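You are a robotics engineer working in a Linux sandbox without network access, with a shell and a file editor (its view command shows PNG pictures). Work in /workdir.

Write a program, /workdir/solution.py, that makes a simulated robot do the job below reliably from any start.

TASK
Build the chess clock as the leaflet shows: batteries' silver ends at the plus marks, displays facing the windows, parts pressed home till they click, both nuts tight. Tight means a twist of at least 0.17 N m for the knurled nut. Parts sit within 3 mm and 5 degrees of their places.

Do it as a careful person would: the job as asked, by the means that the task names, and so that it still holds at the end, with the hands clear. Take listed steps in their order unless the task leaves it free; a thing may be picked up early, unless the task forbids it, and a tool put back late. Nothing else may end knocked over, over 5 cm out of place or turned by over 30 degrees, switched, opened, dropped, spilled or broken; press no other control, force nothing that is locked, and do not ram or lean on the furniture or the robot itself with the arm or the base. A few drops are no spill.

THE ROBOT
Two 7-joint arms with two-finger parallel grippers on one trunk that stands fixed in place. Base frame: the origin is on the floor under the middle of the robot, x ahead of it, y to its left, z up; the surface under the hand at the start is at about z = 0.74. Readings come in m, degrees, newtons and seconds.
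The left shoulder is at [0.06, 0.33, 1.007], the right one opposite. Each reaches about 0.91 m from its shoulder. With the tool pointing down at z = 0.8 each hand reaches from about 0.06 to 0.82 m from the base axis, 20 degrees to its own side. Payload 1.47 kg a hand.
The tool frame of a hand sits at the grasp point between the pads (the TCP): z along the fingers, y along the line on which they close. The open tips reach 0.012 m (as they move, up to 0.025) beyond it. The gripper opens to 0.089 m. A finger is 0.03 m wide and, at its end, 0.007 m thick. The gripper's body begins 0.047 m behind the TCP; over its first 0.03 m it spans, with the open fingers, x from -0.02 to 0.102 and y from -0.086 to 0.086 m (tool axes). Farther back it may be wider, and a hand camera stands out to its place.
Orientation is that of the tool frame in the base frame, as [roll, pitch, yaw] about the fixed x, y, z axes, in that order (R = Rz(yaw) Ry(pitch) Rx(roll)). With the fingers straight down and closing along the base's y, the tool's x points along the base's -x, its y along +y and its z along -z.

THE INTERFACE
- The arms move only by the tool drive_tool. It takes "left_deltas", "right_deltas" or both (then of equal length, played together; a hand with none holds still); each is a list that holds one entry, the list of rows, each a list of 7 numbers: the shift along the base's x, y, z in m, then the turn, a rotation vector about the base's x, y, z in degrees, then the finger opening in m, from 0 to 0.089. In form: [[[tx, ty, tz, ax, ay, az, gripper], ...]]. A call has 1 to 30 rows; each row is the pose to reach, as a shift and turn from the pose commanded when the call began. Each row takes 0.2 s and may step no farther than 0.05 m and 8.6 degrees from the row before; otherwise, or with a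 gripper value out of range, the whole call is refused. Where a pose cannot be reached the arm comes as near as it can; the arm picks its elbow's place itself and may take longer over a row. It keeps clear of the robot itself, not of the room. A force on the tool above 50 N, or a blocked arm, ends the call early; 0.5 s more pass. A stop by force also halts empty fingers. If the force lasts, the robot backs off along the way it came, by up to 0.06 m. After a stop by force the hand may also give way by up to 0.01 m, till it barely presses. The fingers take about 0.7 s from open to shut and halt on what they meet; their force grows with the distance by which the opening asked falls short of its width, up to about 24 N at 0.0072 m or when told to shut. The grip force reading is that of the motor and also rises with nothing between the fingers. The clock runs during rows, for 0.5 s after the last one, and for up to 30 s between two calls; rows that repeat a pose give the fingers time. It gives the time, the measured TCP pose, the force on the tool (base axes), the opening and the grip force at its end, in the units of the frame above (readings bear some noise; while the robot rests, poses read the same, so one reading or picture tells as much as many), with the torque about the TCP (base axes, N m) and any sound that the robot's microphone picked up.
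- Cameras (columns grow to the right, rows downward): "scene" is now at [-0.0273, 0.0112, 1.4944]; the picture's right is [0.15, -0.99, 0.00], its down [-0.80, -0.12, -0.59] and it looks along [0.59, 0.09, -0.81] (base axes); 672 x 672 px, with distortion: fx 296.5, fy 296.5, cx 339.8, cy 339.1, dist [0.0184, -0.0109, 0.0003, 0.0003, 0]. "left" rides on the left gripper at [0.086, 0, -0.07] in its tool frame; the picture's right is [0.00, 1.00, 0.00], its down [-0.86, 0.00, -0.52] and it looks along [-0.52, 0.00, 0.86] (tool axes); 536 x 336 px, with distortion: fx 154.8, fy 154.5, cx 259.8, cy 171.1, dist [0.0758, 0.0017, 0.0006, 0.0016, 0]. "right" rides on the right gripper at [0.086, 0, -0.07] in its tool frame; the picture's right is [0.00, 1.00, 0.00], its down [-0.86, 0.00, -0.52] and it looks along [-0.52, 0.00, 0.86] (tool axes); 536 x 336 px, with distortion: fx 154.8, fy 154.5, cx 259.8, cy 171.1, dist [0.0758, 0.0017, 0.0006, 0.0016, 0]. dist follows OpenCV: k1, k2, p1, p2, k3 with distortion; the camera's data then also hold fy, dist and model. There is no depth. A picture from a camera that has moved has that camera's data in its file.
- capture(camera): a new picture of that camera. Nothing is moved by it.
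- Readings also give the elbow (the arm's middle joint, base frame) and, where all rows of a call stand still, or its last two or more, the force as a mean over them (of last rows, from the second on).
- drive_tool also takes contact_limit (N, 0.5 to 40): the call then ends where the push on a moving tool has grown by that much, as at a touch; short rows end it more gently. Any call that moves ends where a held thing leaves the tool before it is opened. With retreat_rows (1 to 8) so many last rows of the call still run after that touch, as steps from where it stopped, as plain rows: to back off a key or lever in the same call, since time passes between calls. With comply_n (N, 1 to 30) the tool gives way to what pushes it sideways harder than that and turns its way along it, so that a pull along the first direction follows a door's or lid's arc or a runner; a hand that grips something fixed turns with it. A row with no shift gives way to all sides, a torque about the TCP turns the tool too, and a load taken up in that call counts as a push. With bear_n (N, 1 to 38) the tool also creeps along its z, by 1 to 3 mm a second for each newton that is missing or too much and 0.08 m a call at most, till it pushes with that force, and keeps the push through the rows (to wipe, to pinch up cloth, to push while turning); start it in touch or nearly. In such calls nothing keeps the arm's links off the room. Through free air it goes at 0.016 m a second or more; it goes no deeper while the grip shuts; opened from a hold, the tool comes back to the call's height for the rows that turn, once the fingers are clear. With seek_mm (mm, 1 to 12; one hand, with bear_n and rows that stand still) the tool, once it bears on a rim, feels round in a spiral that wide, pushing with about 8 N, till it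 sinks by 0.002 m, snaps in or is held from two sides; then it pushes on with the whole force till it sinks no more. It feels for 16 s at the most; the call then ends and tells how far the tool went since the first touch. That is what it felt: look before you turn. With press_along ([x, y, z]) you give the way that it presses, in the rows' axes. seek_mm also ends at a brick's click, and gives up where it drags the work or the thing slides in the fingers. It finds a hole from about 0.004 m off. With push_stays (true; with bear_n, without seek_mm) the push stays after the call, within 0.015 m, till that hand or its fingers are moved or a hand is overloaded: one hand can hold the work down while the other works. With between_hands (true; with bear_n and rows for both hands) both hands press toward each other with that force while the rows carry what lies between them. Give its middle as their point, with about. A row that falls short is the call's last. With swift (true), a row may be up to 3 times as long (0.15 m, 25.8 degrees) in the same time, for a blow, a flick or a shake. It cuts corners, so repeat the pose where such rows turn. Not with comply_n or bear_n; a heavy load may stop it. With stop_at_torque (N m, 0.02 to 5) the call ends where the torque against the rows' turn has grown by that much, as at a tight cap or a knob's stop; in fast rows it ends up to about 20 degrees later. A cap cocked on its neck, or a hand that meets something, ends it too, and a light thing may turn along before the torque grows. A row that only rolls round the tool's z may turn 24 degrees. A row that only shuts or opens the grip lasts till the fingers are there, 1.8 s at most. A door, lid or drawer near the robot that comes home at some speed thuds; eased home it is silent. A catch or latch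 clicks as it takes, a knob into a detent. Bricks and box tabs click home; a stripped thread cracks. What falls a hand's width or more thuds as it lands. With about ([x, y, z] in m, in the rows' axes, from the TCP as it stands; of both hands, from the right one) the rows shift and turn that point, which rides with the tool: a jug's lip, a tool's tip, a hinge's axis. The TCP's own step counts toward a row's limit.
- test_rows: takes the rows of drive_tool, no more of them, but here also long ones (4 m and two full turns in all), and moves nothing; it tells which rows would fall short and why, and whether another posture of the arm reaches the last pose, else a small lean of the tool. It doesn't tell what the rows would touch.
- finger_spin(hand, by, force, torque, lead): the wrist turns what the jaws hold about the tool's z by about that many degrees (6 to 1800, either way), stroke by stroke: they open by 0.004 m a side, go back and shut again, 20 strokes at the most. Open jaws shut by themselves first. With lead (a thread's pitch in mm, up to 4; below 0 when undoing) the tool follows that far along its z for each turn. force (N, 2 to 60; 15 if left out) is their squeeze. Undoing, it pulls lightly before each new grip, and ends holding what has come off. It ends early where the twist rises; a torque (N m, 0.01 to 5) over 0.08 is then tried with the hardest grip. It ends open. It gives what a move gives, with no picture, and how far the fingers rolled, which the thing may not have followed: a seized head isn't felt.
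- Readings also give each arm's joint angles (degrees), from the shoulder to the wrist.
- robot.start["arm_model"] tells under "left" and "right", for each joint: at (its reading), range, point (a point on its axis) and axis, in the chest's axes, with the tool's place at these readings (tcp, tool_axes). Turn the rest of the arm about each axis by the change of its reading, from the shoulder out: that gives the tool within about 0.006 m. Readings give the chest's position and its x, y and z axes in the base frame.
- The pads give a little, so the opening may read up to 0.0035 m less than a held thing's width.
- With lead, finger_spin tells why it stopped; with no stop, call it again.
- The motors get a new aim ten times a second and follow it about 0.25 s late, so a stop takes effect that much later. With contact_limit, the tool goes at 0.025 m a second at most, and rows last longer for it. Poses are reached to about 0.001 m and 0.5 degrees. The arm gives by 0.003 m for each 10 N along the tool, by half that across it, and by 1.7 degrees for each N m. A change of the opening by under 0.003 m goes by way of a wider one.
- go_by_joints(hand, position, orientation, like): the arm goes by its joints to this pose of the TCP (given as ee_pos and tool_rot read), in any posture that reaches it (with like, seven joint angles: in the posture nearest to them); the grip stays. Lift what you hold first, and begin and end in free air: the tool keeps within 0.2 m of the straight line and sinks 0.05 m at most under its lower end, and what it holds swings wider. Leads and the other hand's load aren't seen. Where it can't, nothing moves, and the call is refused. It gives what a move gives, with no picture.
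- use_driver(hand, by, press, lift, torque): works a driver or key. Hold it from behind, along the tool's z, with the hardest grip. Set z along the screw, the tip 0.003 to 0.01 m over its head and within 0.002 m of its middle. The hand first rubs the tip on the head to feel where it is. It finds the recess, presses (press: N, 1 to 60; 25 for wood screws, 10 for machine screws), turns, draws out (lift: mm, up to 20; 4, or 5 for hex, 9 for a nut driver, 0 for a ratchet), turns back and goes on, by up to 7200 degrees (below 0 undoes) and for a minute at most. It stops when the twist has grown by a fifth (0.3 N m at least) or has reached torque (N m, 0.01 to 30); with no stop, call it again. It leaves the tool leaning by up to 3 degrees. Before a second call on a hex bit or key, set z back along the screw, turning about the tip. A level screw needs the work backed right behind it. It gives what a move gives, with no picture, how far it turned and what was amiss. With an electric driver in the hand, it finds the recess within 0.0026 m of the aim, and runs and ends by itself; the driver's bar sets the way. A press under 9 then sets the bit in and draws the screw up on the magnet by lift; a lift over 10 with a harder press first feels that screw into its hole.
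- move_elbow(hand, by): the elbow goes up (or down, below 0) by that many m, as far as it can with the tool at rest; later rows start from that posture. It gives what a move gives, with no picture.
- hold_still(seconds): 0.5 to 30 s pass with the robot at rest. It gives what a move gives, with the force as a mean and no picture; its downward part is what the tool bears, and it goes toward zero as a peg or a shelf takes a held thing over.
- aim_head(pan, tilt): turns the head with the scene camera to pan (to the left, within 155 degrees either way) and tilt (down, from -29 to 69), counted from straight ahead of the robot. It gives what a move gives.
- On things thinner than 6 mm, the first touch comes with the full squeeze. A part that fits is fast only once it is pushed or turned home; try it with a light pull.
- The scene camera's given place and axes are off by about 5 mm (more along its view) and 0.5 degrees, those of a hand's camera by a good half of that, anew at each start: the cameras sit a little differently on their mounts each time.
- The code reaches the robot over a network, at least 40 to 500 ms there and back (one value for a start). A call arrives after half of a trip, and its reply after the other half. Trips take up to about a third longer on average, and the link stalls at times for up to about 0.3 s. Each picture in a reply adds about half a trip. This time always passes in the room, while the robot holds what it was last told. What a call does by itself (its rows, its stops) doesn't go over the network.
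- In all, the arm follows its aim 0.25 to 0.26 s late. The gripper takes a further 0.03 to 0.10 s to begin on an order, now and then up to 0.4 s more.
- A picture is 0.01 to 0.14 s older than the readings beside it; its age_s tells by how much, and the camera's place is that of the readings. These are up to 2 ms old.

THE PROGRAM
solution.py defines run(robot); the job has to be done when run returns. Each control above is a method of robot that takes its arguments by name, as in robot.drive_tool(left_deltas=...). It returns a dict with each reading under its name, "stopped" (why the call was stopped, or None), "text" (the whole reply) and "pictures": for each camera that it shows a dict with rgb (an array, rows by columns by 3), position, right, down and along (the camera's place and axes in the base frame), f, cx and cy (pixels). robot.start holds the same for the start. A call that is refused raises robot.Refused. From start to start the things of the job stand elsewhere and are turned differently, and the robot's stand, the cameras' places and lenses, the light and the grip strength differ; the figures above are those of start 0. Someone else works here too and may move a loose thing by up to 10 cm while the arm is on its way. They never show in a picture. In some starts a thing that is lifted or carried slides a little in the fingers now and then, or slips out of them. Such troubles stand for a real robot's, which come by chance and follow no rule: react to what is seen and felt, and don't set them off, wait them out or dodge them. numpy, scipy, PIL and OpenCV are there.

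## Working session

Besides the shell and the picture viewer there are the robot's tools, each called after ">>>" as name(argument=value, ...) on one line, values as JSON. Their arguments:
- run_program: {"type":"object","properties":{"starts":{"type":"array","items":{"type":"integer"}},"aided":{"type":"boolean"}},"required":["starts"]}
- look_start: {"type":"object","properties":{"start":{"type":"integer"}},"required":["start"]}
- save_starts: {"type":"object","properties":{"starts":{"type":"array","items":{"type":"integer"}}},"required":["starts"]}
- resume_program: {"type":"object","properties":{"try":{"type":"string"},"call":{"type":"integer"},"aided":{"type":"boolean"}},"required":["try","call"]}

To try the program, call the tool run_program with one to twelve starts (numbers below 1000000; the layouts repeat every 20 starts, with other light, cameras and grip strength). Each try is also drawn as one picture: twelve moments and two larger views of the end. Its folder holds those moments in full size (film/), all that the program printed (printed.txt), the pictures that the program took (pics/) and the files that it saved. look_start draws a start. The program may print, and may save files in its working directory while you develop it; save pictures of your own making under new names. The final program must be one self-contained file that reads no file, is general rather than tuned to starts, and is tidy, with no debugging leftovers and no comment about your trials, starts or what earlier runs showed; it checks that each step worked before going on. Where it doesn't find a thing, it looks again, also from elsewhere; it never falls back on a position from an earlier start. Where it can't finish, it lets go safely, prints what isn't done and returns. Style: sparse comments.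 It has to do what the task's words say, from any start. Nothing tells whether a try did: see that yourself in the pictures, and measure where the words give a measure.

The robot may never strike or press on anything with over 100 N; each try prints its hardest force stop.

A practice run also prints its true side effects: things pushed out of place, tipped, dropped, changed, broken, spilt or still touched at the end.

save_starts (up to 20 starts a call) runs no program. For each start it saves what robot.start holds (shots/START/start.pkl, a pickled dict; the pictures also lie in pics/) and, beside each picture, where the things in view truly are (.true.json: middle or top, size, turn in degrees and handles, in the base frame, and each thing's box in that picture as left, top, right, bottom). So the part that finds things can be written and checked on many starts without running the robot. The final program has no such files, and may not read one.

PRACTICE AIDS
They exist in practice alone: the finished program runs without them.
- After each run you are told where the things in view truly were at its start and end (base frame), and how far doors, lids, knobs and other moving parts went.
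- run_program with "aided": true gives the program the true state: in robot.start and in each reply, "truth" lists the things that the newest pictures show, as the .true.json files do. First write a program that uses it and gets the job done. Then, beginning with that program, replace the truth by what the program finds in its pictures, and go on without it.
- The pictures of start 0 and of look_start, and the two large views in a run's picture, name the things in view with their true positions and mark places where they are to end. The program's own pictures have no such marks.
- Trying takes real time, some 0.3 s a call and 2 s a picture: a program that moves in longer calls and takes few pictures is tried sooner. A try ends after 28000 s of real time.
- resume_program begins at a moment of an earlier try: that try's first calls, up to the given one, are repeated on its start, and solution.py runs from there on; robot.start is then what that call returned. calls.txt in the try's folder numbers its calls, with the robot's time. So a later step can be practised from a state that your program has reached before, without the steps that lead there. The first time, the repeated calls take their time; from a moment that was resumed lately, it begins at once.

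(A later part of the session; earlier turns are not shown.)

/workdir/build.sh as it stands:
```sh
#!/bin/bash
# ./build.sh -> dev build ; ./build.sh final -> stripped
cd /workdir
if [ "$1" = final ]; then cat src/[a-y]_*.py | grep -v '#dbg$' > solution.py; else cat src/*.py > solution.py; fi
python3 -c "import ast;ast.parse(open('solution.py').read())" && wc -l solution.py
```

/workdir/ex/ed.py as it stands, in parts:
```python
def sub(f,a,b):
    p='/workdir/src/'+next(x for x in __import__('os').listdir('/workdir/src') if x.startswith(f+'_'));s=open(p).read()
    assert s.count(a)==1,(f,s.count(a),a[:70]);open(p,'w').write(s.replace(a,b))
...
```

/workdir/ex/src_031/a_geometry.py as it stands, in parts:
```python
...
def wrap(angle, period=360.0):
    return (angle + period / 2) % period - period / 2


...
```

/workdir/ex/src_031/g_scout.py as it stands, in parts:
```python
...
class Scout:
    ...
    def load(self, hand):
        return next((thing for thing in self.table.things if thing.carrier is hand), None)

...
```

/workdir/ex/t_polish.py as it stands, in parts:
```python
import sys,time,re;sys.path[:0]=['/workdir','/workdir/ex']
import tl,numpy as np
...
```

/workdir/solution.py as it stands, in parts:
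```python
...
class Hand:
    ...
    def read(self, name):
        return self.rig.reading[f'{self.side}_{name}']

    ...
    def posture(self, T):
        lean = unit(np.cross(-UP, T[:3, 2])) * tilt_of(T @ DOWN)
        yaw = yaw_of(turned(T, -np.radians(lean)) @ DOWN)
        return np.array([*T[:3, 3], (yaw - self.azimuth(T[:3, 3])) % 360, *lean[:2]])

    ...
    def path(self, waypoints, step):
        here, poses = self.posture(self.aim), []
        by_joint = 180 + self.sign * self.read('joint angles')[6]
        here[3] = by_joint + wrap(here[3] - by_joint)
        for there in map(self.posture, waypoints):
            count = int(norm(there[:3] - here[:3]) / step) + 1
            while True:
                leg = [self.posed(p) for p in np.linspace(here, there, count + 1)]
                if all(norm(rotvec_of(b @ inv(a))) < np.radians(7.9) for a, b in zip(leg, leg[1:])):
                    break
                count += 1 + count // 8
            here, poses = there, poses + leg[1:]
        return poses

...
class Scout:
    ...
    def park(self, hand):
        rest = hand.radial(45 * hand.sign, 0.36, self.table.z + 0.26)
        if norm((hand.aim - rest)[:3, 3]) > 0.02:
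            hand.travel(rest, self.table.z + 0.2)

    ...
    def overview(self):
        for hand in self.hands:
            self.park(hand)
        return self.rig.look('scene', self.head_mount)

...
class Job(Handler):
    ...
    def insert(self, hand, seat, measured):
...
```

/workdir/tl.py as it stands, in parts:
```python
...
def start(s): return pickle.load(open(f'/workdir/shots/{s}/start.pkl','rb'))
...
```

```bash
cd /workdir && python3 -c "
import pickle,glob
import numpy as np
for s in ['1061','1','21','41']:
    try: d=pickle.load(open(f'shots/{s}/start.pkl','rb'))
    except Exception as e: print(s,e); continue
    print(s)
    for k in ['left_ee_pos','left_tool_rot','left_joint angles','right_ee_pos','right_tool_rot','right_joint angles','right_elbow','chest position']: print(' ',k,d[k])
d=pickle.load(open('shots/1061/start.pkl','rb'))
print(d['arm_model']['right']['range'])
"; sed -n '/^class Job/,$p' src/h_job.py | tail -90
```

```text
1061
  left_ee_pos [0.39, 0.0348, 1.0943]
  left_tool_rot [-180.0, 0.0, 180.0]
  left_joint angles [34.1, -6.8, 7.1, 103.5, 0.9, 83.3, -138.9]
  right_ee_pos [0.4201, -0.3294, 1.0102]
  right_tool_rot [-180.0, 0.0, -180.0]
  right_joint angles [-59.2, -36.5, 47.2, 130.7, 26.6, 77.5, 155.6]
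  right_elbow [0.0164, -0.1843, 1.264]
  chest position [-0.0001, 0.0001, 1.007]
1
  left_ee_pos [0.3864, 0.0633, 1.0668]
  left_tool_rot [-179.9, 0.1, -180.0]
  left_joint angles [37.2, -11.3, 1.8, 112.6, 0.4, 78.6, -141.1]
  right_ee_pos [0.3815, -0.2622, 1.0946]
  right_tool_rot [-180.0, 0.1, 179.9]
  right_joint angles [74.3, -43.5, -40.2, 121.3, -26.5, 94.1, -139.2]
  right_elbow [0.0447, -0.505, 1.2464]
  chest position [-0.0001, -0.0001, 1.0071]
21 [Errno 2] No such file or directory: 'shots/21/start.pkl'
41 [Errno 2] No such file or directory: 'shots/41/start.pkl'
[[-175.0, 175.0], [-116.0, 118.0], [-175.0, 175.0], [-3.0, 181.0], [-175.0, 175.0], [-95.0, 178.0], [-175.0, 175.0]]

    def lodged(self, thing, seat):
        """Whether the part has dropped straight into its seat and lacks no more than the last push."""
        gap = 0 if 'panel' in thing.name else np.clip(self.gap(thing, seat), 0, 0.6 * thing.kind.depth * MM)
        goals = [self.board.pose @ seat @ pose(gap * UP, yaw) for yaw in range(0, 360, thing.symmetry or 3)]
        return thing.name not in ('nut', 'buzzer') and min(apart(thing.shape, thing.pose, T) for T in goals) < 0.0028

    def finish(self, thing, seat):
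        """Presses a lodged part home."""
        _log('LODGED', thing.name)  #dbg
        if 'panel' not in thing.name:
            grasp = Planner(self.table, thing).best(self.hands, thing.pose, self.seats(thing, seat))
            if grasp.hand is None:
                thing.misses = MISSES
                raise Trouble('it cannot be pressed where it is')
            self.sneak(grasp.hand, shift(z=0.03) @ thing.pose @ grasp.tool, 0.0)
            self.click_home(grasp.hand, thing)
            grasp.hand.rise(0.08)
        thing.put(self.board, seat)

    def advance(self, thing, seat):
        """Takes the part one stage nearer to its seat, from wherever it is."""
        if thing.carrier not in self.hands:
            if thing.pose is None:
                self.find(thing.carrier or thing)
                _log('FOUND', thing.name, thing.middle, round(tilt_of(thing.pose)), _true(thing.name, thing.middle, SAME))  #dbg
            if thing.misses < MISSES and self.lodged(thing, seat):
                return self.finish(thing, seat)
            thing.misses = 0
            return self.fetch(thing, seat)
        hand, planner = thing.carrier, Planner(self.table, thing)
        steady = self.check_hold(hand, hand.look()) and not thing.misses
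        if thing.misses < MISSES and (not steady or thing.name == 'buzzer'):
            self.present(hand, steady)
        seats = self.seats(thing, seat)
        cost, goal = planner.placing(hand, thing.place, hand.read('width'), seats, spare=0)
        off_axis = thing.name == 'nut' and (norm(thing.place[:2, 3]) > 0.0025 or tilt_of(thing.place @ DOWN) > 4)
        _log('  onward', steady, round(cost, 1), off_axis)  #dbg
        bearable = (TOUCHING if thing.name == 'buzzer' else AWKWARD + 2) + 5 * thing.regrasps
        if cost < bearable and thing.misses < MISSES and not off_axis:
            thing.misses += 1
            return self.insert(hand, inv(self.board.pose) @ goal, not steady)
        holds = planner.free_holds(thing.place, hand.read('width'))
        thing.regrasps += 1
        return self.hand_over(hand, holds) if holds else self.set_down(hand, seats, sure=steady and not thing.fallen)

    def fit_part(self, thing, seat):
        troubled = False
        thing.haunts = [self.board.pose @ seat]
        for _ in range(30):
            try:
                if troubled:
                    self.back_off()
                troubled = False
                if thing.carrier is self.board:
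                    return
                self.advance(thing, seat)
            except Trouble as trouble:
                print(f'The {thing.name}: {trouble}.')
                _log('TROUBLE', thing.name, trouble)  #dbg
                troubled = True
        raise Defeat('too many attempts have failed')

    def withdraw(self):
        """Lets go of whatever is held and takes the hands away."""
        with suppress(Trouble):
            self.back_off()
        for hand in sorted(self.hands, key=lambda h: not h.loaded):
            with suppress(Trouble):
                if hand.loaded:
                    self.set_down(hand)
                self.park(hand)

    def build(self):
        steps = list(STEPS)
        try:
            self.prepare()
            while steps:
                name, at, yaw = steps[0]
                thing = next(t for t in self.table.things if t.name == name and t.carrier is not self.board)
                self.fit_part(thing, pose(np.array(at) * MM, 90 * self.plus_side(at[1]) if name == 'battery' else yaw))
                del steps[0]
            print('The clock is built.')
        except (Trouble, Defeat) as reason:
            print(f'Stopped at the {steps[0][0]}: {reason}. Not fitted:', ', '.join(step[0] for step in steps))
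        self.withdraw()


def run(robot):
    Job(robot).build()
```

View /workdir/runs/031_start1061/film.png

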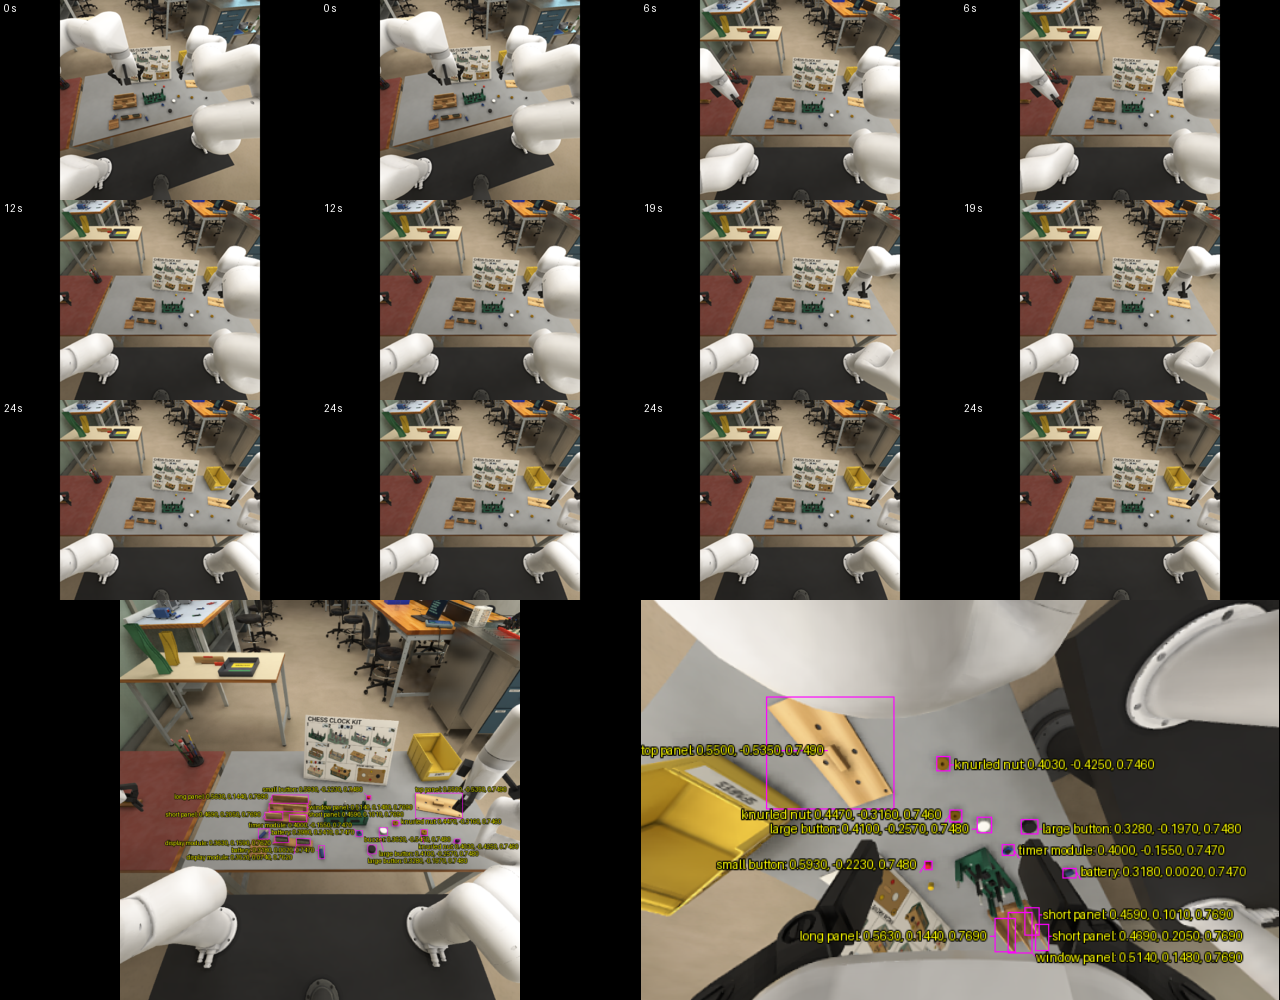

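```bash
cd /workdir && cp ex/final_031.py solution.py && cat >> solution.py <<'EOF'


def run(robot):
    job = Job(robot)
    inner = job.rig.call
    def call(control, **a):
        r = inner(control, **a)
        if control != 'capture':
            print(control, a.get('like'), 'R', r['right_joint angles'], r['right_ee_pos'], r['right_tool_rot'], r['stopped'], [l[:300] for l in r['text'].splitlines() if 'reach' in l][:2])
        return r
    job.rig.call = call
    try:
        job.rig.call('aim_head', pan=0, tilt=52)
        job.overview()
    except Trouble as t:
        print('TROUBLE', t)
EOF
```

```text
(no output)
```

>>> run_program(starts=[1061])

```text
start 1061: the program ran to its end; ended at 27 s after 8 calls; force stops 0; side effects: none; picture: runs/033_start1061/film.png
truly, at the start (base frame, m): window panel middle [0.514, 0.148, 0.769], turned -95.0 degrees; long panel middle [0.563, 0.144, 0.769], turned -95.0 degrees; short panel middle [0.469, 0.205, 0.769], turned -95.0 degrees; short panel middle [0.459, 0.101, 0.769], turned -95.0 degrees; top panel middle [0.55, -0.535, 0.749], turned 76.0 degrees; timer module middle [0.4, -0.155, 0.747], turned -158.0 degrees; buzzer middle [0.362, -0.545, 0.748], turned -42.0 degrees; battery middle [0.318, 0.002, 0.747], turned 11.0 degrees; display module middle [0.363, 0.159, 0.762], turned -97.0 degrees; battery middle [0.398, 0.241, 0.747], turned -35.0 degrees; display module middle [0.352, 0.074, 0.762], turned -97.0 degrees; knurled nut middle [0.447, -0.316, 0.746], turned 159.0 degrees; knurled nut middle [0.403, -0.425, 0.746], turned -64.0 degrees; large button middle [0.41, -0.257, 0.748], turned -70.0 degrees; large button middle [0.328, -0.197, 0.748], turned 125.0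 degrees; small button middle [0.593, -0.223, 0.748], turned 136.0 degrees
truly, at the end (base frame, m): window panel middle [0.514, 0.148, 0.769], turned -95.0 degrees; long panel middle [0.563, 0.144, 0.769], turned -95.0 degrees; short panel middle [0.469, 0.205, 0.769], turned -95.0 degrees; short panel middle [0.459, 0.101, 0.769], turned -95.0 degrees; top panel middle [0.55, -0.535, 0.749], turned 76.0 degrees; timer module middle [0.4, -0.155, 0.747], turned -158.0 degrees; buzzer middle [0.362, -0.545, 0.748], turned -42.0 degrees; battery middle [0.318, 0.002, 0.747], turned 11.0 degrees; display module middle [0.363, 0.159, 0.762], turned -97.0 degrees; battery middle [0.398, 0.241, 0.747], turned -35.0 degrees; display module middle [0.352, 0.074, 0.762], turned -97.0 degrees; knurled nut middle [0.447, -0.316, 0.746], turned 159.0 degrees; knurled nut middle [0.403, -0.425, 0.746], turned -64.0 degrees; large button middle [0.41, -0.257, 0.748], turned -70.0 degrees; large button middle [0.328, -0.197, 0.748], turned 125.0 degrees; small button middle [0.593, -0.223, 0.748], turned 136.0 degrees
aim_head None R [-59.2, -36.5, 47.2, 130.7, 26.6, 77.5, 155.6] [0.4202, -0.3293, 1.0103] [-180.0, 0.0, -180.0] None []
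drive_tool None R [-59.1, -36.6, 47.2, 130.7, 26.6, 77.4, 155.6] [0.4201, -0.3294, 1.0102] [-180.0, 0.0, -180.0] None []
drive_tool None R [-59.1, -36.5, 47.2, 130.7, 26.6, 77.5, 155.6] [0.4201, -0.3295, 1.0102] [-180.0, 0.0, -180.0] None []
drive_tool None R [-59.1, -36.5, 47.2, 130.7, 26.6, 77.5, 155.6] [0.4201, -0.3295, 1.0102] [-180.0, 0.0, -180.0] None []
go_by_joints [0.07953323530344772, 10, 0, 100, 0, 75, -179.92046676469658] R [36.3, -27.0, -30.4, 131.9, -14.0, 72.4, -166.9] [0.4197, -0.3292, 1.0098] [-180.0, 0.0, 179.9] None []
drive_tool None R [-9.8, -28.7, -19.6, 136.2, -9.6, 71.3, -40.7] [0.3442, -0.5145, 1.0035] [-179.8, -0.1, 16.7] None []
drive_tool None R [-24.7, -23.7, -17.4, 133.3, -7.3, 69.5, 6.7] [0.315, -0.5838, 1.0005] [180.0, 0.0, -44.9] None []
```

```bash
cd /workdir && python3 - <<'EOF'
s=open('solution.py').read()
s=s.replace("        r = inner(control, **a)\n","        if 'like' in a: a['like'][6] = 179.95\n        r = inner(control, **a)\n")
open('solution.py','w').write(s)
EOF
sed -n '/def back_off/,/^    def [a-z_]*(self, /p' src/h_job.py | head -30; grep -n "untwist" src/*.py
```

```text
    def back_off(self):
        """Lifts the hands off the work and takes note of a part that has left them."""
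        for hand in self.hands:
            thing = self.load(hand)
            if thing and (hand.read('width') < 0.002 or not hand.loaded):
                _log('LOST', thing.name, thing.middle)  #dbg
                thing.lose(fallen=True)
                hand.grip(max(hand.opening, 0.004))
            if hand.pose[2, 3] < self.table.z + 0.15:
                hand.rise(self.table.z + 0.16 - hand.pose[2, 3])
        if norm((self.hands[0].pose - self.hands[1].pose)[:3, 3]) < 0.2:
            for hand in self.hands:
                away = hand.aim @ shift(z=-0.04)
                hand.go(away, shift(y=0.1 * hand.sign) @ away)


# ---------------------------------------------------------------- the job

# The leaflet's steps: part, seat on the board in mm, and turn.
STEPS = [('buzzer', (0, 24, 12), 0), ('timer', (0, -14, 12.4), 90),
         ('battery', (27.5, 42, 12), -90), ('battery', (27.5, -42, 12), -90),
         ('display', (-30, 44, 12), -90), ('display', (-30, -44, 12), -90),
         ('long panel', (39, 0, 10), 90), ('window panel', (-39, 0, 10), 90),
         ('short panel', (0, 86, 10), 0), ('short panel', (0, -86, 10), 0),
         ('top panel', (0, 0, 60), -90), ('nut', (40, 87, 65), 0), ('nut', (40, -87, 65), 0),
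         ('white button', (0, 52, 66.5), 0), ('black button', (0, -52, 66.5), 0),
         ('yellow button', (30, 0, 66.5), 0), ('red button', (-30, 0, 66.5), 0)]
MISSES = 3                  # failed attempts at its seat after which a part is picked up afresh
THREAD, PITCH = 6, 1.0      # mm
TWISTS = (0.24, 0.24, 0.24, 0.21, 0.21, 0.19)   # N m; less where the fingers slip on the knurl
src/e_robot.py:156:    def untwist(self):
src/e_robot.py:169:            self.untwist()
```

>>> run_program(starts=[1061], aided=true)

```text
start 1061: the program ran to its end; ended at 17 s after 6 calls; force stops 0; side effects: none; picture: runs/034_start1061/film.png
truly, at the start (base frame, m): window panel middle [0.514, 0.148, 0.769], turned -95.0 degrees; long panel middle [0.563, 0.144, 0.769], turned -95.0 degrees; short panel middle [0.469, 0.205, 0.769], turned -95.0 degrees; short panel middle [0.459, 0.101, 0.769], turned -95.0 degrees; top panel middle [0.55, -0.535, 0.749], turned 76.0 degrees; timer module middle [0.4, -0.155, 0.747], turned -158.0 degrees; buzzer middle [0.362, -0.545, 0.748], turned -42.0 degrees; battery middle [0.318, 0.002, 0.747], turned 11.0 degrees; display module middle [0.363, 0.159, 0.762], turned -97.0 degrees; battery middle [0.398, 0.241, 0.747], turned -35.0 degrees; display module middle [0.352, 0.074, 0.762], turned -97.0 degrees; knurled nut middle [0.447, -0.316, 0.746], turned 159.0 degrees; knurled nut middle [0.403, -0.425, 0.746], turned -64.0 degrees; large button middle [0.41, -0.257, 0.748], turned -70.0 degrees; large button middle [0.328, -0.197, 0.748], turned 125.0 degrees; small button middle [0.593, -0.223, 0.748], turned 136.0 degrees
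truly, at the end (base frame, m): window panel middle [0.514, 0.148, 0.769], turned -95.0 degrees; long panel middle [0.563, 0.144, 0.769], turned -95.0 degrees; short panel middle [0.469, 0.205, 0.769], turned -95.0 degrees; short panel middle [0.459, 0.101, 0.769], turned -95.0 degrees; top panel middle [0.55, -0.535, 0.749], turned 76.0 degrees; timer module middle [0.4, -0.155, 0.747], turned -158.0 degrees; buzzer middle [0.362, -0.545, 0.748], turned -42.0 degrees; battery middle [0.318, 0.002, 0.747], turned 11.0 degrees; display module middle [0.363, 0.159, 0.762], turned -97.0 degrees; battery middle [0.398, 0.241, 0.747], turned -35.0 degrees; display module middle [0.352, 0.074, 0.762], turned -97.0 degrees; knurled nut middle [0.447, -0.316, 0.746], turned 159.0 degrees; knurled nut middle [0.403, -0.425, 0.746], turned -64.0 degrees; large button middle [0.41, -0.257, 0.748], turned -70.0 degrees; large button middle [0.328, -0.197, 0.748], turned 125.0 degrees; small button middle [0.593, -0.223, 0.748], turned 136.0 degrees
aim_head None R [-59.2, -36.5, 47.2, 130.7, 26.6, 77.5, 155.6] [0.4202, -0.3293, 1.0103] [-180.0, 0.0, -180.0] None []
drive_tool None R [-59.1, -36.6, 47.2, 130.7, 26.6, 77.4, 155.6] [0.4201, -0.3294, 1.0102] [-180.0, 0.0, -180.0] None []
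drive_tool None R [-59.1, -36.5, 47.2, 130.7, 26.6, 77.5, 155.6] [0.4201, -0.3294, 1.0102] [-180.0, 0.0, -180.0] None []
drive_tool None R [-59.1, -36.5, 47.2, 130.7, 26.6, 77.5, 155.6] [0.4201, -0.3294, 1.0102] [-180.0, 0.0, -180.0] None []
go_by_joints [0.07953323530344772, 10, 0, 100, 0, 75, 179.95] R [-29.9, -25.3, 25.5, 131.7, 11.1, 71.8, 170.0] [0.4205, -0.3293, 1.0099] [-179.9, -0.1, -180.0] None []
drive_tool None R [-155.5, -114.3, 25.5, 125.2, 70.5, 155.1, 175.4] [0.3755, -0.4361, 1.0054] [-180.0, 0.3, 86.7] None ["right hand out of reach, approached as far as the arm can: row 14 (row 14: the arm would meet the robot's body; short by 0.008 m and 7.0 degrees)"]
TROUBLE the right hand did not arrive: out of reach
```

```bash
cd /workdir && cat runs/033_start1061/calls.txt runs/034_start1061/calls.txt | tr '\n' ';' ; echo; grep -n "def wrap" -A2 src/a_geometry.py; python3 - <<'EOF'
import sys
sys.path.insert(0,'/workdir/ex')
from ed import *
sub('e',"""        for there in map(self.posture, waypoints):
            count =""","""        for there in map(self.posture, waypoints):
            if abs(there[3] - here[3]) > 345:
                there[3] = here[3] + wrap(there[3] - here[3])
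            count =""")
EOF
./build.sh final && cp solution.py ex/final_035.py && diff ex/final_031.py solution.py; cat >> solution.py <<'EOF'


def run(robot):
    job = Job(robot)
    inner = job.rig.call
    def call(control, **a):
        if 'like' in a and abs(a['like'][6]) > 170: a['like'][6] = -a['like'][6]
        r = inner(control, **a)
        if control == 'go_by_joints': print('joints', a['hand'], r[a['hand'] + '_joint angles'])
        return r
    job.rig.call = call
    print('start', [(round(h.posture(h.aim)[3], 1), round(180 + h.sign * h.read('joint angles')[6]), h.read('joint angles')[2]) for h in job.hands])
    try:
        for hand in job.hands:
            job.park(hand)
        print('parked', [h.read('joint angles') for h in job.hands])
    except Trouble as t:
        print('TROUBLE', t)
EOF
```

```text
1 1.3 s aim_head;2 6.4 s drive_tool;3 10.3 s drive_tool;4 11.8 s drive_tool;5 18.9 s go_by_joints;6 24.0 s drive_tool;7 26.9 s drive_tool;8 27.1 s capture;1 1.3 s aim_head;2 6.4 s drive_tool;3 10.3 s drive_tool;4 11.8 s drive_tool;5 13.2 s go_by_joints;6 16.8 s drive_tool;
72:def wrap(angle, period=360.0):
73-    return (angle + period / 2) % period - period / 2
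74-
1925 solution.py
982a983,984
>             if abs(there[3] - here[3]) > 345:
>                 there[3] = here[3] + wrap(there[3] - here[3])
```

>>> run_program(starts=[1061], aided=true)

```text
start 1061: the program ran to its end; ended at 18 s after 6 calls; force stops 0; side effects: none; picture: runs/035_start1061/film.png
truly, at the start (base frame, m): window panel middle [0.514, 0.148, 0.769], turned -95.0 degrees; long panel middle [0.563, 0.144, 0.769], turned -95.0 degrees; short panel middle [0.469, 0.205, 0.769], turned -95.0 degrees; short panel middle [0.459, 0.101, 0.769], turned -95.0 degrees; top panel middle [0.55, -0.535, 0.749], turned 76.0 degrees; timer module middle [0.4, -0.155, 0.747], turned -158.0 degrees; buzzer middle [0.362, -0.545, 0.748], turned -42.0 degrees; battery middle [0.318, 0.002, 0.747], turned 11.0 degrees; display module middle [0.363, 0.159, 0.762], turned -97.0 degrees; battery middle [0.398, 0.241, 0.747], turned -35.0 degrees; display module middle [0.352, 0.074, 0.762], turned -97.0 degrees; knurled nut middle [0.447, -0.316, 0.746], turned 159.0 degrees; knurled nut middle [0.403, -0.425, 0.746], turned -64.0 degrees; large button middle [0.41, -0.257, 0.748], turned -70.0 degrees; large button middle [0.328, -0.197, 0.748], turned 125.0 degrees; small button middle [0.593, -0.223, 0.748], turned 136.0 degrees
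truly, at the end (base frame, m): window panel middle [0.514, 0.148, 0.769], turned -95.0 degrees; long panel middle [0.563, 0.144, 0.769], turned -95.0 degrees; short panel middle [0.469, 0.205, 0.769], turned -95.0 degrees; short panel middle [0.459, 0.101, 0.769], turned -95.0 degrees; top panel middle [0.55, -0.535, 0.749], turned 76.0 degrees; timer module middle [0.4, -0.155, 0.747], turned -158.0 degrees; buzzer middle [0.362, -0.545, 0.748], turned -42.0 degrees; battery middle [0.318, 0.002, 0.747], turned 11.0 degrees; display module middle [0.363, 0.159, 0.762], turned -97.0 degrees; battery middle [0.398, 0.241, 0.747], turned -35.0 degrees; display module middle [0.352, 0.074, 0.762], turned -97.0 degrees; knurled nut middle [0.447, -0.316, 0.746], turned 159.0 degrees; knurled nut middle [0.403, -0.425, 0.746], turned -64.0 degrees; large button middle [0.41, -0.257, 0.748], turned -70.0 degrees; large button middle [0.328, -0.197, 0.748], turned 125.0 degrees; small button middle [0.593, -0.223, 0.748], turned 136.0 degrees
start [(np.float64(41.8), 41, 7.1), (np.float64(359.9), 24, 47.2)]
joints right [-29.9, -25.6, 25.5, 131.9, 11.3, 71.7, 169.8]
parked [[-33.4, -22.9, -10.2, 133.5, -4.1, 69.1, 3.5], [-17.7, -25.0, -23.6, 133.7, -10.4, 69.7, 9.3]]
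```

>>> save_starts(starts=[2000,2001,2002,2003,2004,2005,2006,2007,2008,2009,2010,2011,2012,2013,2014,2015,2016,2017,2018,2019])

```text
shots/2000: start.pkl, pics/000_scene.true.json, pics/000_right.true.json, pics/000_left.true.json
shots/2001: start.pkl, pics/000_scene.true.json, pics/000_right.true.json, pics/000_left.true.json
shots/2002: start.pkl, pics/000_scene.true.json, pics/000_right.true.json, pics/000_left.true.json
shots/2003: start.pkl, pics/000_scene.true.json, pics/000_right.true.json, pics/000_left.true.json
shots/2004: start.pkl, pics/000_scene.true.json, pics/000_right.true.json, pics/000_left.true.json
shots/2005: start.pkl, pics/000_scene.true.json, pics/000_right.true.json, pics/000_left.true.json
shots/2006: start.pkl, pics/000_scene.true.json, pics/000_right.true.json, pics/000_left.true.json
shots/2007: start.pkl, pics/000_scene.true.json, pics/000_right.true.json, pics/000_left.true.json
shots/2008: start.pkl, pics/000_scene.true.json, pics/000_right.true.json, pics/000_left.true.json
shots/2009: start.pkl, pics/000_scene.true.json, pics/000_right.true.json, pics/000_left.true.json
shots/2010: start.pkl, pics/000_scene.true.json, pics/000_right.true.json, pics/000_left.true.json
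shots/2011: start.pkl, pics/000_scene.true.json, pics/000_right.true.json, pics/000_left.true.json
shots/2012: start.pkl, pics/000_scene.true.json, pics/000_right.true.json, pics/000_left.true.json
shots/2013: start.pkl, pics/000_scene.true.json, pics/000_right.true.json, pics/000_left.true.json
shots/2014: start.pkl, pics/000_scene.true.json, pics/000_right.true.json, pics/000_left.true.json
shots/2015: start.pkl, pics/000_scene.true.json, pics/000_right.true.json, pics/000_left.true.json
shots/2016: start.pkl, pics/000_scene.true.json, pics/000_right.true.json, pics/000_left.true.json
shots/2017: start.pkl, pics/000_scene.true.json, pics/000_right.true.json, pics/000_left.true.json
shots/2018: start.pkl, pics/000_scene.true.json, pics/000_right.true.json, pics/000_left.true.json
shots/2019: start.pkl, pics/000_scene.true.json, pics/000_right.true.json, pics/000_left.true.json
```

```bash
cd /workdir && python3 - <<'EOF'
import pickle,glob
import numpy as np
rows=[]
for f in sorted(glob.glob('shots/*/start.pkl'), key=lambda s:int(s.split('/')[1])):
    d=pickle.load(open(f,'rb'))
    for side,sign in (('left',1),('right',-1)):
        p=np.array(d[side+'_ee_pos']); j=d[side+'_joint angles']
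        az=np.degrees(np.arctan2(p[1]-0.33*sign,p[0]-0.06))
        b=(d[side+'_tool_rot'][2]+180-az)%360
        bj=180+sign*j[6]
        un=bj+(b-bj+180)%360-180
        if abs(un-b)>1 or abs(j[2])>35 or min(b,360-b)<4: print(f.split('/')[1],side,round(b,1),round(un,1),j,p)
print(len(glob.glob('shots/*/start.pkl')))
EOF
```

```text
1 right 348.0 348.0 [74.3, -43.5, -40.2, 121.3, -26.5, 94.1, -139.2] [ 0.3815 -0.2622  1.0946]
2 right 355.8 355.8 [-72.9, 25.7, 90.6, 104.6, -26.4, 77.1, -155.9] [ 0.55   -0.2942  1.0157]
3 right 337.5 337.5 [81.9, -26.4, -49.2, 121.3, -20.2, 77.4, -139.6] [ 0.427  -0.178   1.0344]
4 left 341.8 341.8 [-77.8, -20.0, 52.4, 120.3, 16.4, 72.9, 147.9] [0.4577 0.4605 1.0168]
5 right 358.2 358.2 [66.0, -24.1, -53.6, 117.0, -19.6, 78.5, -161.0] [ 0.4727 -0.3168  1.0441]
7 right 341.9 341.9 [78.6, -33.8, -44.3, 118.3, -22.9, 87.6, -139.4] [ 0.4094 -0.2157  1.0813]
8 right 354.4 354.4 [73.7, -32.6, -57.3, 128.1, -28.3, 73.1, -150.1] [ 0.4502 -0.2917  0.988 ]
10 left 4.6 4.6 [-80.8, 24.5, 97.6, 108.8, -25.1, 76.0, -155.9] [0.5318 0.2918 1.0152]
11 right 342.6 342.6 [78.6, -34.9, -43.6, 116.9, -23.3, 89.9, -139.4] [ 0.4064 -0.2217  1.0931]
12 left 16.2 16.2 [67.8, -33.6, -39.4, 125.6, -20.8, 82.1, -143.6] [0.401  0.2312 1.0513]
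12 right 337.0 337.0 [82.3, -25.1, -50.4, 123.4, -19.9, 74.2, -139.7] [ 0.429  -0.1737  1.0163]
13 left 9.2 9.2 [63.8, -43.6, -35.5, 125.6, -23.7, 92.0, -144.4] [0.3682 0.2802 1.0849]
13 right 334.5 334.5 [83.3, -19.1, -50.8, 119.9, -15.4, 73.0, -141.3] [ 0.4379 -0.1494  1.0194]
14 left 18.2 18.2 [81.2, -19.6, -56.6, 123.2, -17.5, 68.8, -147.3] [0.4604 0.1984 0.9909]
14 right 341.3 341.3 [78.9, -34.0, -47.5, 126.1, -24.8, 79.4, -138.4] [ 0.4119 -0.2109  1.0291]
15 right 349.3 349.3 [73.5, -45.3, -39.5, 122.2, -27.1, 95.1, -139.2] [ 0.3757 -0.2707  1.0944]
16 left 18.9 18.9 [68.6, -27.4, -37.9, 115.6, -16.4, 86.8, -145.0] [0.4128 0.2089 1.0943]
17 right 347.0 347.0 [91.6, -39.2, -61.6, 122.1, -34.3, 81.0, -137.3] [ 0.4528 -0.2398  1.0127]
18 right 12.2 12.2 [-64.1, -17.7, 43.8, 109.6, 12.2, 83.5, 156.9] [ 0.4668 -0.4182  1.0871]
19 right 344.5 344.5 [76.4, -38.9, -43.3, 122.8, -25.6, 87.8, -138.8] [ 0.3977 -0.2365  1.0693]
101 right 10.9 10.9 [-61.5, -22.0, 40.9, 112.3, 14.2, 84.9, 155.9] [ 0.4502 -0.4049  1.0911]
102 right 342.8 342.8 [77.7, -36.4, -45.3, 124.1, -25.1, 83.9, -138.5] [ 0.4055 -0.2231  1.0517]
103 right 341.7 341.7 [78.7, -34.8, -46.0, 123.2, -24.4, 83.2, -138.5] [ 0.4097 -0.2153  1.0515]
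104 left 0.1 0.1 [58.8, -36.1, -45.6, 128.0, -25.3, 80.0, -156.1] [0.4206 0.3291 1.0282]
105 right 350.5 350.5 [71.6, -47.7, -39.6, 126.3, -28.2, 93.4, -139.3] [ 0.3698 -0.2782  1.0763]
106 right 335.6 335.6 [83.0, -21.8, -50.7, 121.2, -17.5, 73.7, -140.6] [ 0.4341 -0.1603  1.0196]
107 right 342.9 342.9 [77.5, -36.3, -44.6, 122.7, -24.7, 85.3, -138.8] [ 0.405  -0.2239  1.0612]
108 right 351.4 351.4 [89.0, -46.6, -52.0, 115.0, -35.2, 96.6, -136.9] [ 0.4272 -0.2746  1.087 ]
110 left 14.5 14.5 [86.3, -45.3, -45.7, 118.2, -30.8, 96.1, -133.1] [0.3941 0.2427 1.0946]
111 right 347.8 347.8 [72.8, -43.9, -41.5, 126.7, -27.4, 89.1, -139.2] [ 0.3828 -0.2602  1.0626]
112 right 334.2 334.2 [83.5, -16.9, -52.7, 124.2, -14.6, 66.9, -142.1] [ 0.4393 -0.1463  0.9849]
114 right 337.4 337.4 [82.1, -25.7, -50.6, 124.5, -20.5, 73.5, -139.5] [ 0.4279 -0.1767  1.0109]
115 right 353.7 353.7 [71.3, -29.6, -54.6, 125.9, -24.8, 73.8, -152.2] [ 0.4534 -0.2868  1.0023]
116 left 18.9 18.9 [68.5, -27.5, -37.8, 115.7, -16.5, 86.8, -145.1] [0.4126 0.2094 1.0945]
117 right 341.6 341.6 [78.7, -34.4, -47.5, 126.6, -25.1, 79.3, -138.3] [ 0.411  -0.213   1.0274]
118 right 355.6 355.6 [64.4, -30.0, -48.1, 122.5, -22.2, 79.4, -155.3] [ 0.4442 -0.3005  1.0391]
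119 right 337.7 337.7 [83.2, -27.5, -48.9, 118.0, -20.6, 81.4, -139.0] [ 0.4262 -0.1803  1.0568]
121 right 359.3 -0.7 [-59.0, -36.0, 46.9, 128.6, 26.0, 79.0, 156.6] [ 0.4232 -0.3256  1.0216]
122 right 338.6 338.6 [82.1, -29.1, -47.9, 118.4, -21.3, 82.6, -139.0] [ 0.4227 -0.1885  1.0611]
123 right 339.5 339.5 [81.2, -30.1, -46.7, 117.5, -21.5, 84.6, -139.2] [ 0.4196 -0.1952  1.0716]
124 left 342.3 342.3 [-94.1, -21.0, 68.4, 119.8, 20.9, 69.5, 145.3] [0.4781 0.4638 0.9884]
125 right 353.5 353.5 [69.8, -31.3, -52.5, 127.0, -25.3, 74.8, -151.2] [ 0.4444 -0.2861  1.0052]
126 left 14.7 14.7 [81.4, -44.5, -46.6, 126.0, -30.7, 88.3, -134.6] [0.3946 0.242  1.0514]
127 right 359.1 359.1 [108.1, -38.7, -87.1, 104.0, -39.3, 80.8, -150.8] [ 0.5603 -0.322   0.9956]
128 right 347.8 347.8 [73.6, -44.1, -41.3, 125.4, -27.3, 90.5, -138.9] [ 0.3822 -0.2605  1.0706]
129 right 334.5 334.5 [86.5, -21.1, -51.6, 114.7, -16.7, 79.1, -139.9] [ 0.4377 -0.1504  1.0543]
130 left 8.0 8.0 [62.8, -22.3, -47.8, 125.0, -17.3, 71.2, -157.1] [0.4584 0.2738 1.0045]
131 right 345.2 345.2 [98.4, -40.1, -57.8, 109.2, -33.1, 94.2, -134.9] [ 0.4497 -0.2269  1.0918]
132 left 9.1 9.1 [84.7, -33.4, -63.5, 125.1, -30.9, 73.7, -144.9] [0.4639 0.2651 0.9859]
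133 left 2.7 2.7 [75.2, -23.3, -62.3, 116.9, -21.3, 75.5, -159.4] [0.4897 0.3094 1.0234]
134 right 350.3 350.3 [90.3, -45.8, -51.8, 113.6, -34.6, 97.3, -136.2] [ 0.4271 -0.267   1.0944]
137 right 350.3 350.3 [88.2, -48.1, -53.8, 121.7, -36.9, 91.3, -135.1] [ 0.4245 -0.268   1.0486]
138 right 7.3 7.3 [-58.2, -28.7, 41.6, 126.1, 19.1, 76.8, 155.2] [ 0.4312 -0.3773  1.0295]
139 right 342.0 342.0 [103.3, -38.4, -69.6, 120.9, -36.6, 77.5, -132.1] [ 0.4652 -0.199   0.9875]
140 left 332.8 332.8 [-78.6, -28.2, 42.7, 127.8, 19.6, 74.5, 135.1] [0.3951 0.5017 1.0165]
141 right 6.9 6.9 [-58.2, -20.2, 45.9, 127.0, 15.5, 68.1, 160.0] [ 0.4599 -0.3784  0.9892]
142 right 353.5 353.5 [-62.8, 34.4, 87.1, 101.6, -35.1, 78.8, -148.6] [ 0.5685 -0.2719  0.9963]
143 right 337.2 337.2 [82.2, -25.5, -50.2, 123.0, -20.0, 74.9, -139.6] [ 0.4284 -0.1753  1.0202]
145 right 341.7 341.7 [78.7, -33.8, -44.7, 119.1, -23.1, 86.6, -139.2] [ 0.4102 -0.2144  1.0757]
146 left 11.8 11.8 [77.7, -16.2, -59.5, 117.1, -14.7, 71.8, -156.1] [0.4887 0.2403 1.0136]
146 right 334.7 334.7 [83.2, -19.9, -50.5, 119.3, -15.8, 74.2, -141.1] [ 0.4369 -0.152   1.0256]
147 right 343.9 343.9 [76.5, -37.7, -43.7, 123.0, -25.1, 86.6, -139.0] [ 0.4007 -0.2316  1.0649]
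148 right 351.6 351.6 [86.6, -45.6, -51.9, 116.9, -34.3, 94.4, -138.1] [ 0.4266 -0.2761  1.0784]
149 left 17.6 17.6 [83.8, -38.7, -47.3, 120.4, -27.4, 88.3, -135.6] [0.4071 0.22   1.0701]
151 right 345.3 345.3 [76.3, -39.5, -42.2, 120.5, -25.3, 90.8, -139.1] [ 0.3943 -0.2422  1.0863]
152 right 343.4 343.4 [84.6, -16.2, -62.4, 120.8, -15.5, 67.6, -150.8] [ 0.4786 -0.2056  0.987 ]
153 left 10.2 10.2 [79.9, -51.6, -42.9, 125.6, -32.5, 96.1, -134.0] [0.3735 0.2734 1.0736]
154 right 347.7 347.7 [95.8, -43.6, -65.5, 123.2, -39.5, 80.9, -134.6] [ 0.4592 -0.2438  0.9926]
155 right 348.2 348.2 [88.9, -48.1, -54.8, 124.8, -37.5, 88.3, -133.2] [ 0.4213 -0.2552  1.0297]
156 left 14.2 14.2 [63.3, -34.6, -35.4, 122.6, -19.2, 86.9, -145.9] [0.3922 0.2457 1.0805]
157 right 350.1 350.1 [83.7, -44.4, -47.8, 116.6, -31.4, 95.7, -138.0] [ 0.4111 -0.2686  1.0944]
158 right 2.2 2.2 [-60.6, -33.8, 42.9, 119.3, 22.3, 87.1, 155.8] [ 0.4236 -0.3437  1.0795]
1061 right 359.9 -0.1 [-59.2, -36.5, 47.2, 130.7, 26.6, 77.5, 155.6] [ 0.4201 -0.3294  1.0102]
2001 right 359.0 -1.0 [-58.8, -35.7, 47.0, 128.1, 25.8, 79.1, 157.0] [ 0.4245 -0.3235  1.0231]
2002 right 342.4 342.4 [78.1, -35.7, -45.4, 123.3, -24.7, 84.0, -138.6] [ 0.4073 -0.22    1.0544]
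2003 right 343.3 343.3 [78.6, -36.5, -43.3, 117.3, -24.2, 90.7, -138.9] [ 0.4033 -0.2275  1.0949]
2004 left 357.1 357.1 [-59.1, -38.4, 42.5, 129.6, 25.1, 81.5, 152.7] [0.4055 0.3476 1.0331]
2005 right 343.1 343.1 [77.3, -36.9, -44.9, 124.2, -25.3, 84.4, -138.6] [ 0.404  -0.2256  1.0531]
2006 left 14.4 14.4 [95.0, -25.4, -69.7, 117.3, -24.9, 73.6, -145.3] [0.4866 0.2202 1.0038]
2008 right 351.3 351.3 [75.7, -16.7, -60.8, 119.1, -15.5, 69.9, -158.6] [ 0.4914 -0.2642  1.0008]
2010 left 356.3 -3.7 [62.1, -33.7, -51.9, 123.1, -26.3, 80.4, -159.8] [0.4443 0.3549 1.0329]
2011 right 344.5 344.5 [77.3, -38.4, -42.4, 118.5, -24.8, 91.6, -139.0] [ 0.3976 -0.2373  1.0948]
2012 left 9.5 9.5 [77.4, -23.1, -58.9, 120.1, -20.5, 73.4, -153.2] [0.476  0.2604 1.0119]
2014 right 344.5 344.5 [96.0, -42.3, -61.8, 122.1, -36.7, 82.9, -132.8] [ 0.4468 -0.2238  1.0132]
2015 right 0.9 0.9 [-60.1, -37.7, 45.3, 128.5, 26.1, 81.0, 154.2] [ 0.4154 -0.3357  1.0297]
2017 right 2.0 362.0 [106.6, -38.5, -85.7, 99.1, -38.5, 85.5, -154.4] [ 0.563  -0.3482  1.0258]
2018 right 348.1 348.1 [73.8, -44.1, -40.8, 124.0, -27.1, 91.9, -139.0] [ 0.3813 -0.262   1.0789]
2019 right 339.6 339.6 [80.4, -30.7, -48.5, 124.5, -23.0, 77.9, -138.7] [ 0.419  -0.1968  1.0281]
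101
```

```bash
cd /workdir && ./build.sh final && cmp solution.py ex/final_035.py && awk 'length>120' solution.py | wc -l && grep -c "dbg\|_log\|_true\|open(" solution.py; rm -rf ex/src_035; cp -r src ex/src_035; tail -3 solution.py
```

```text
1925 solution.py
0
0

def run(robot):
    Job(robot).build()
```

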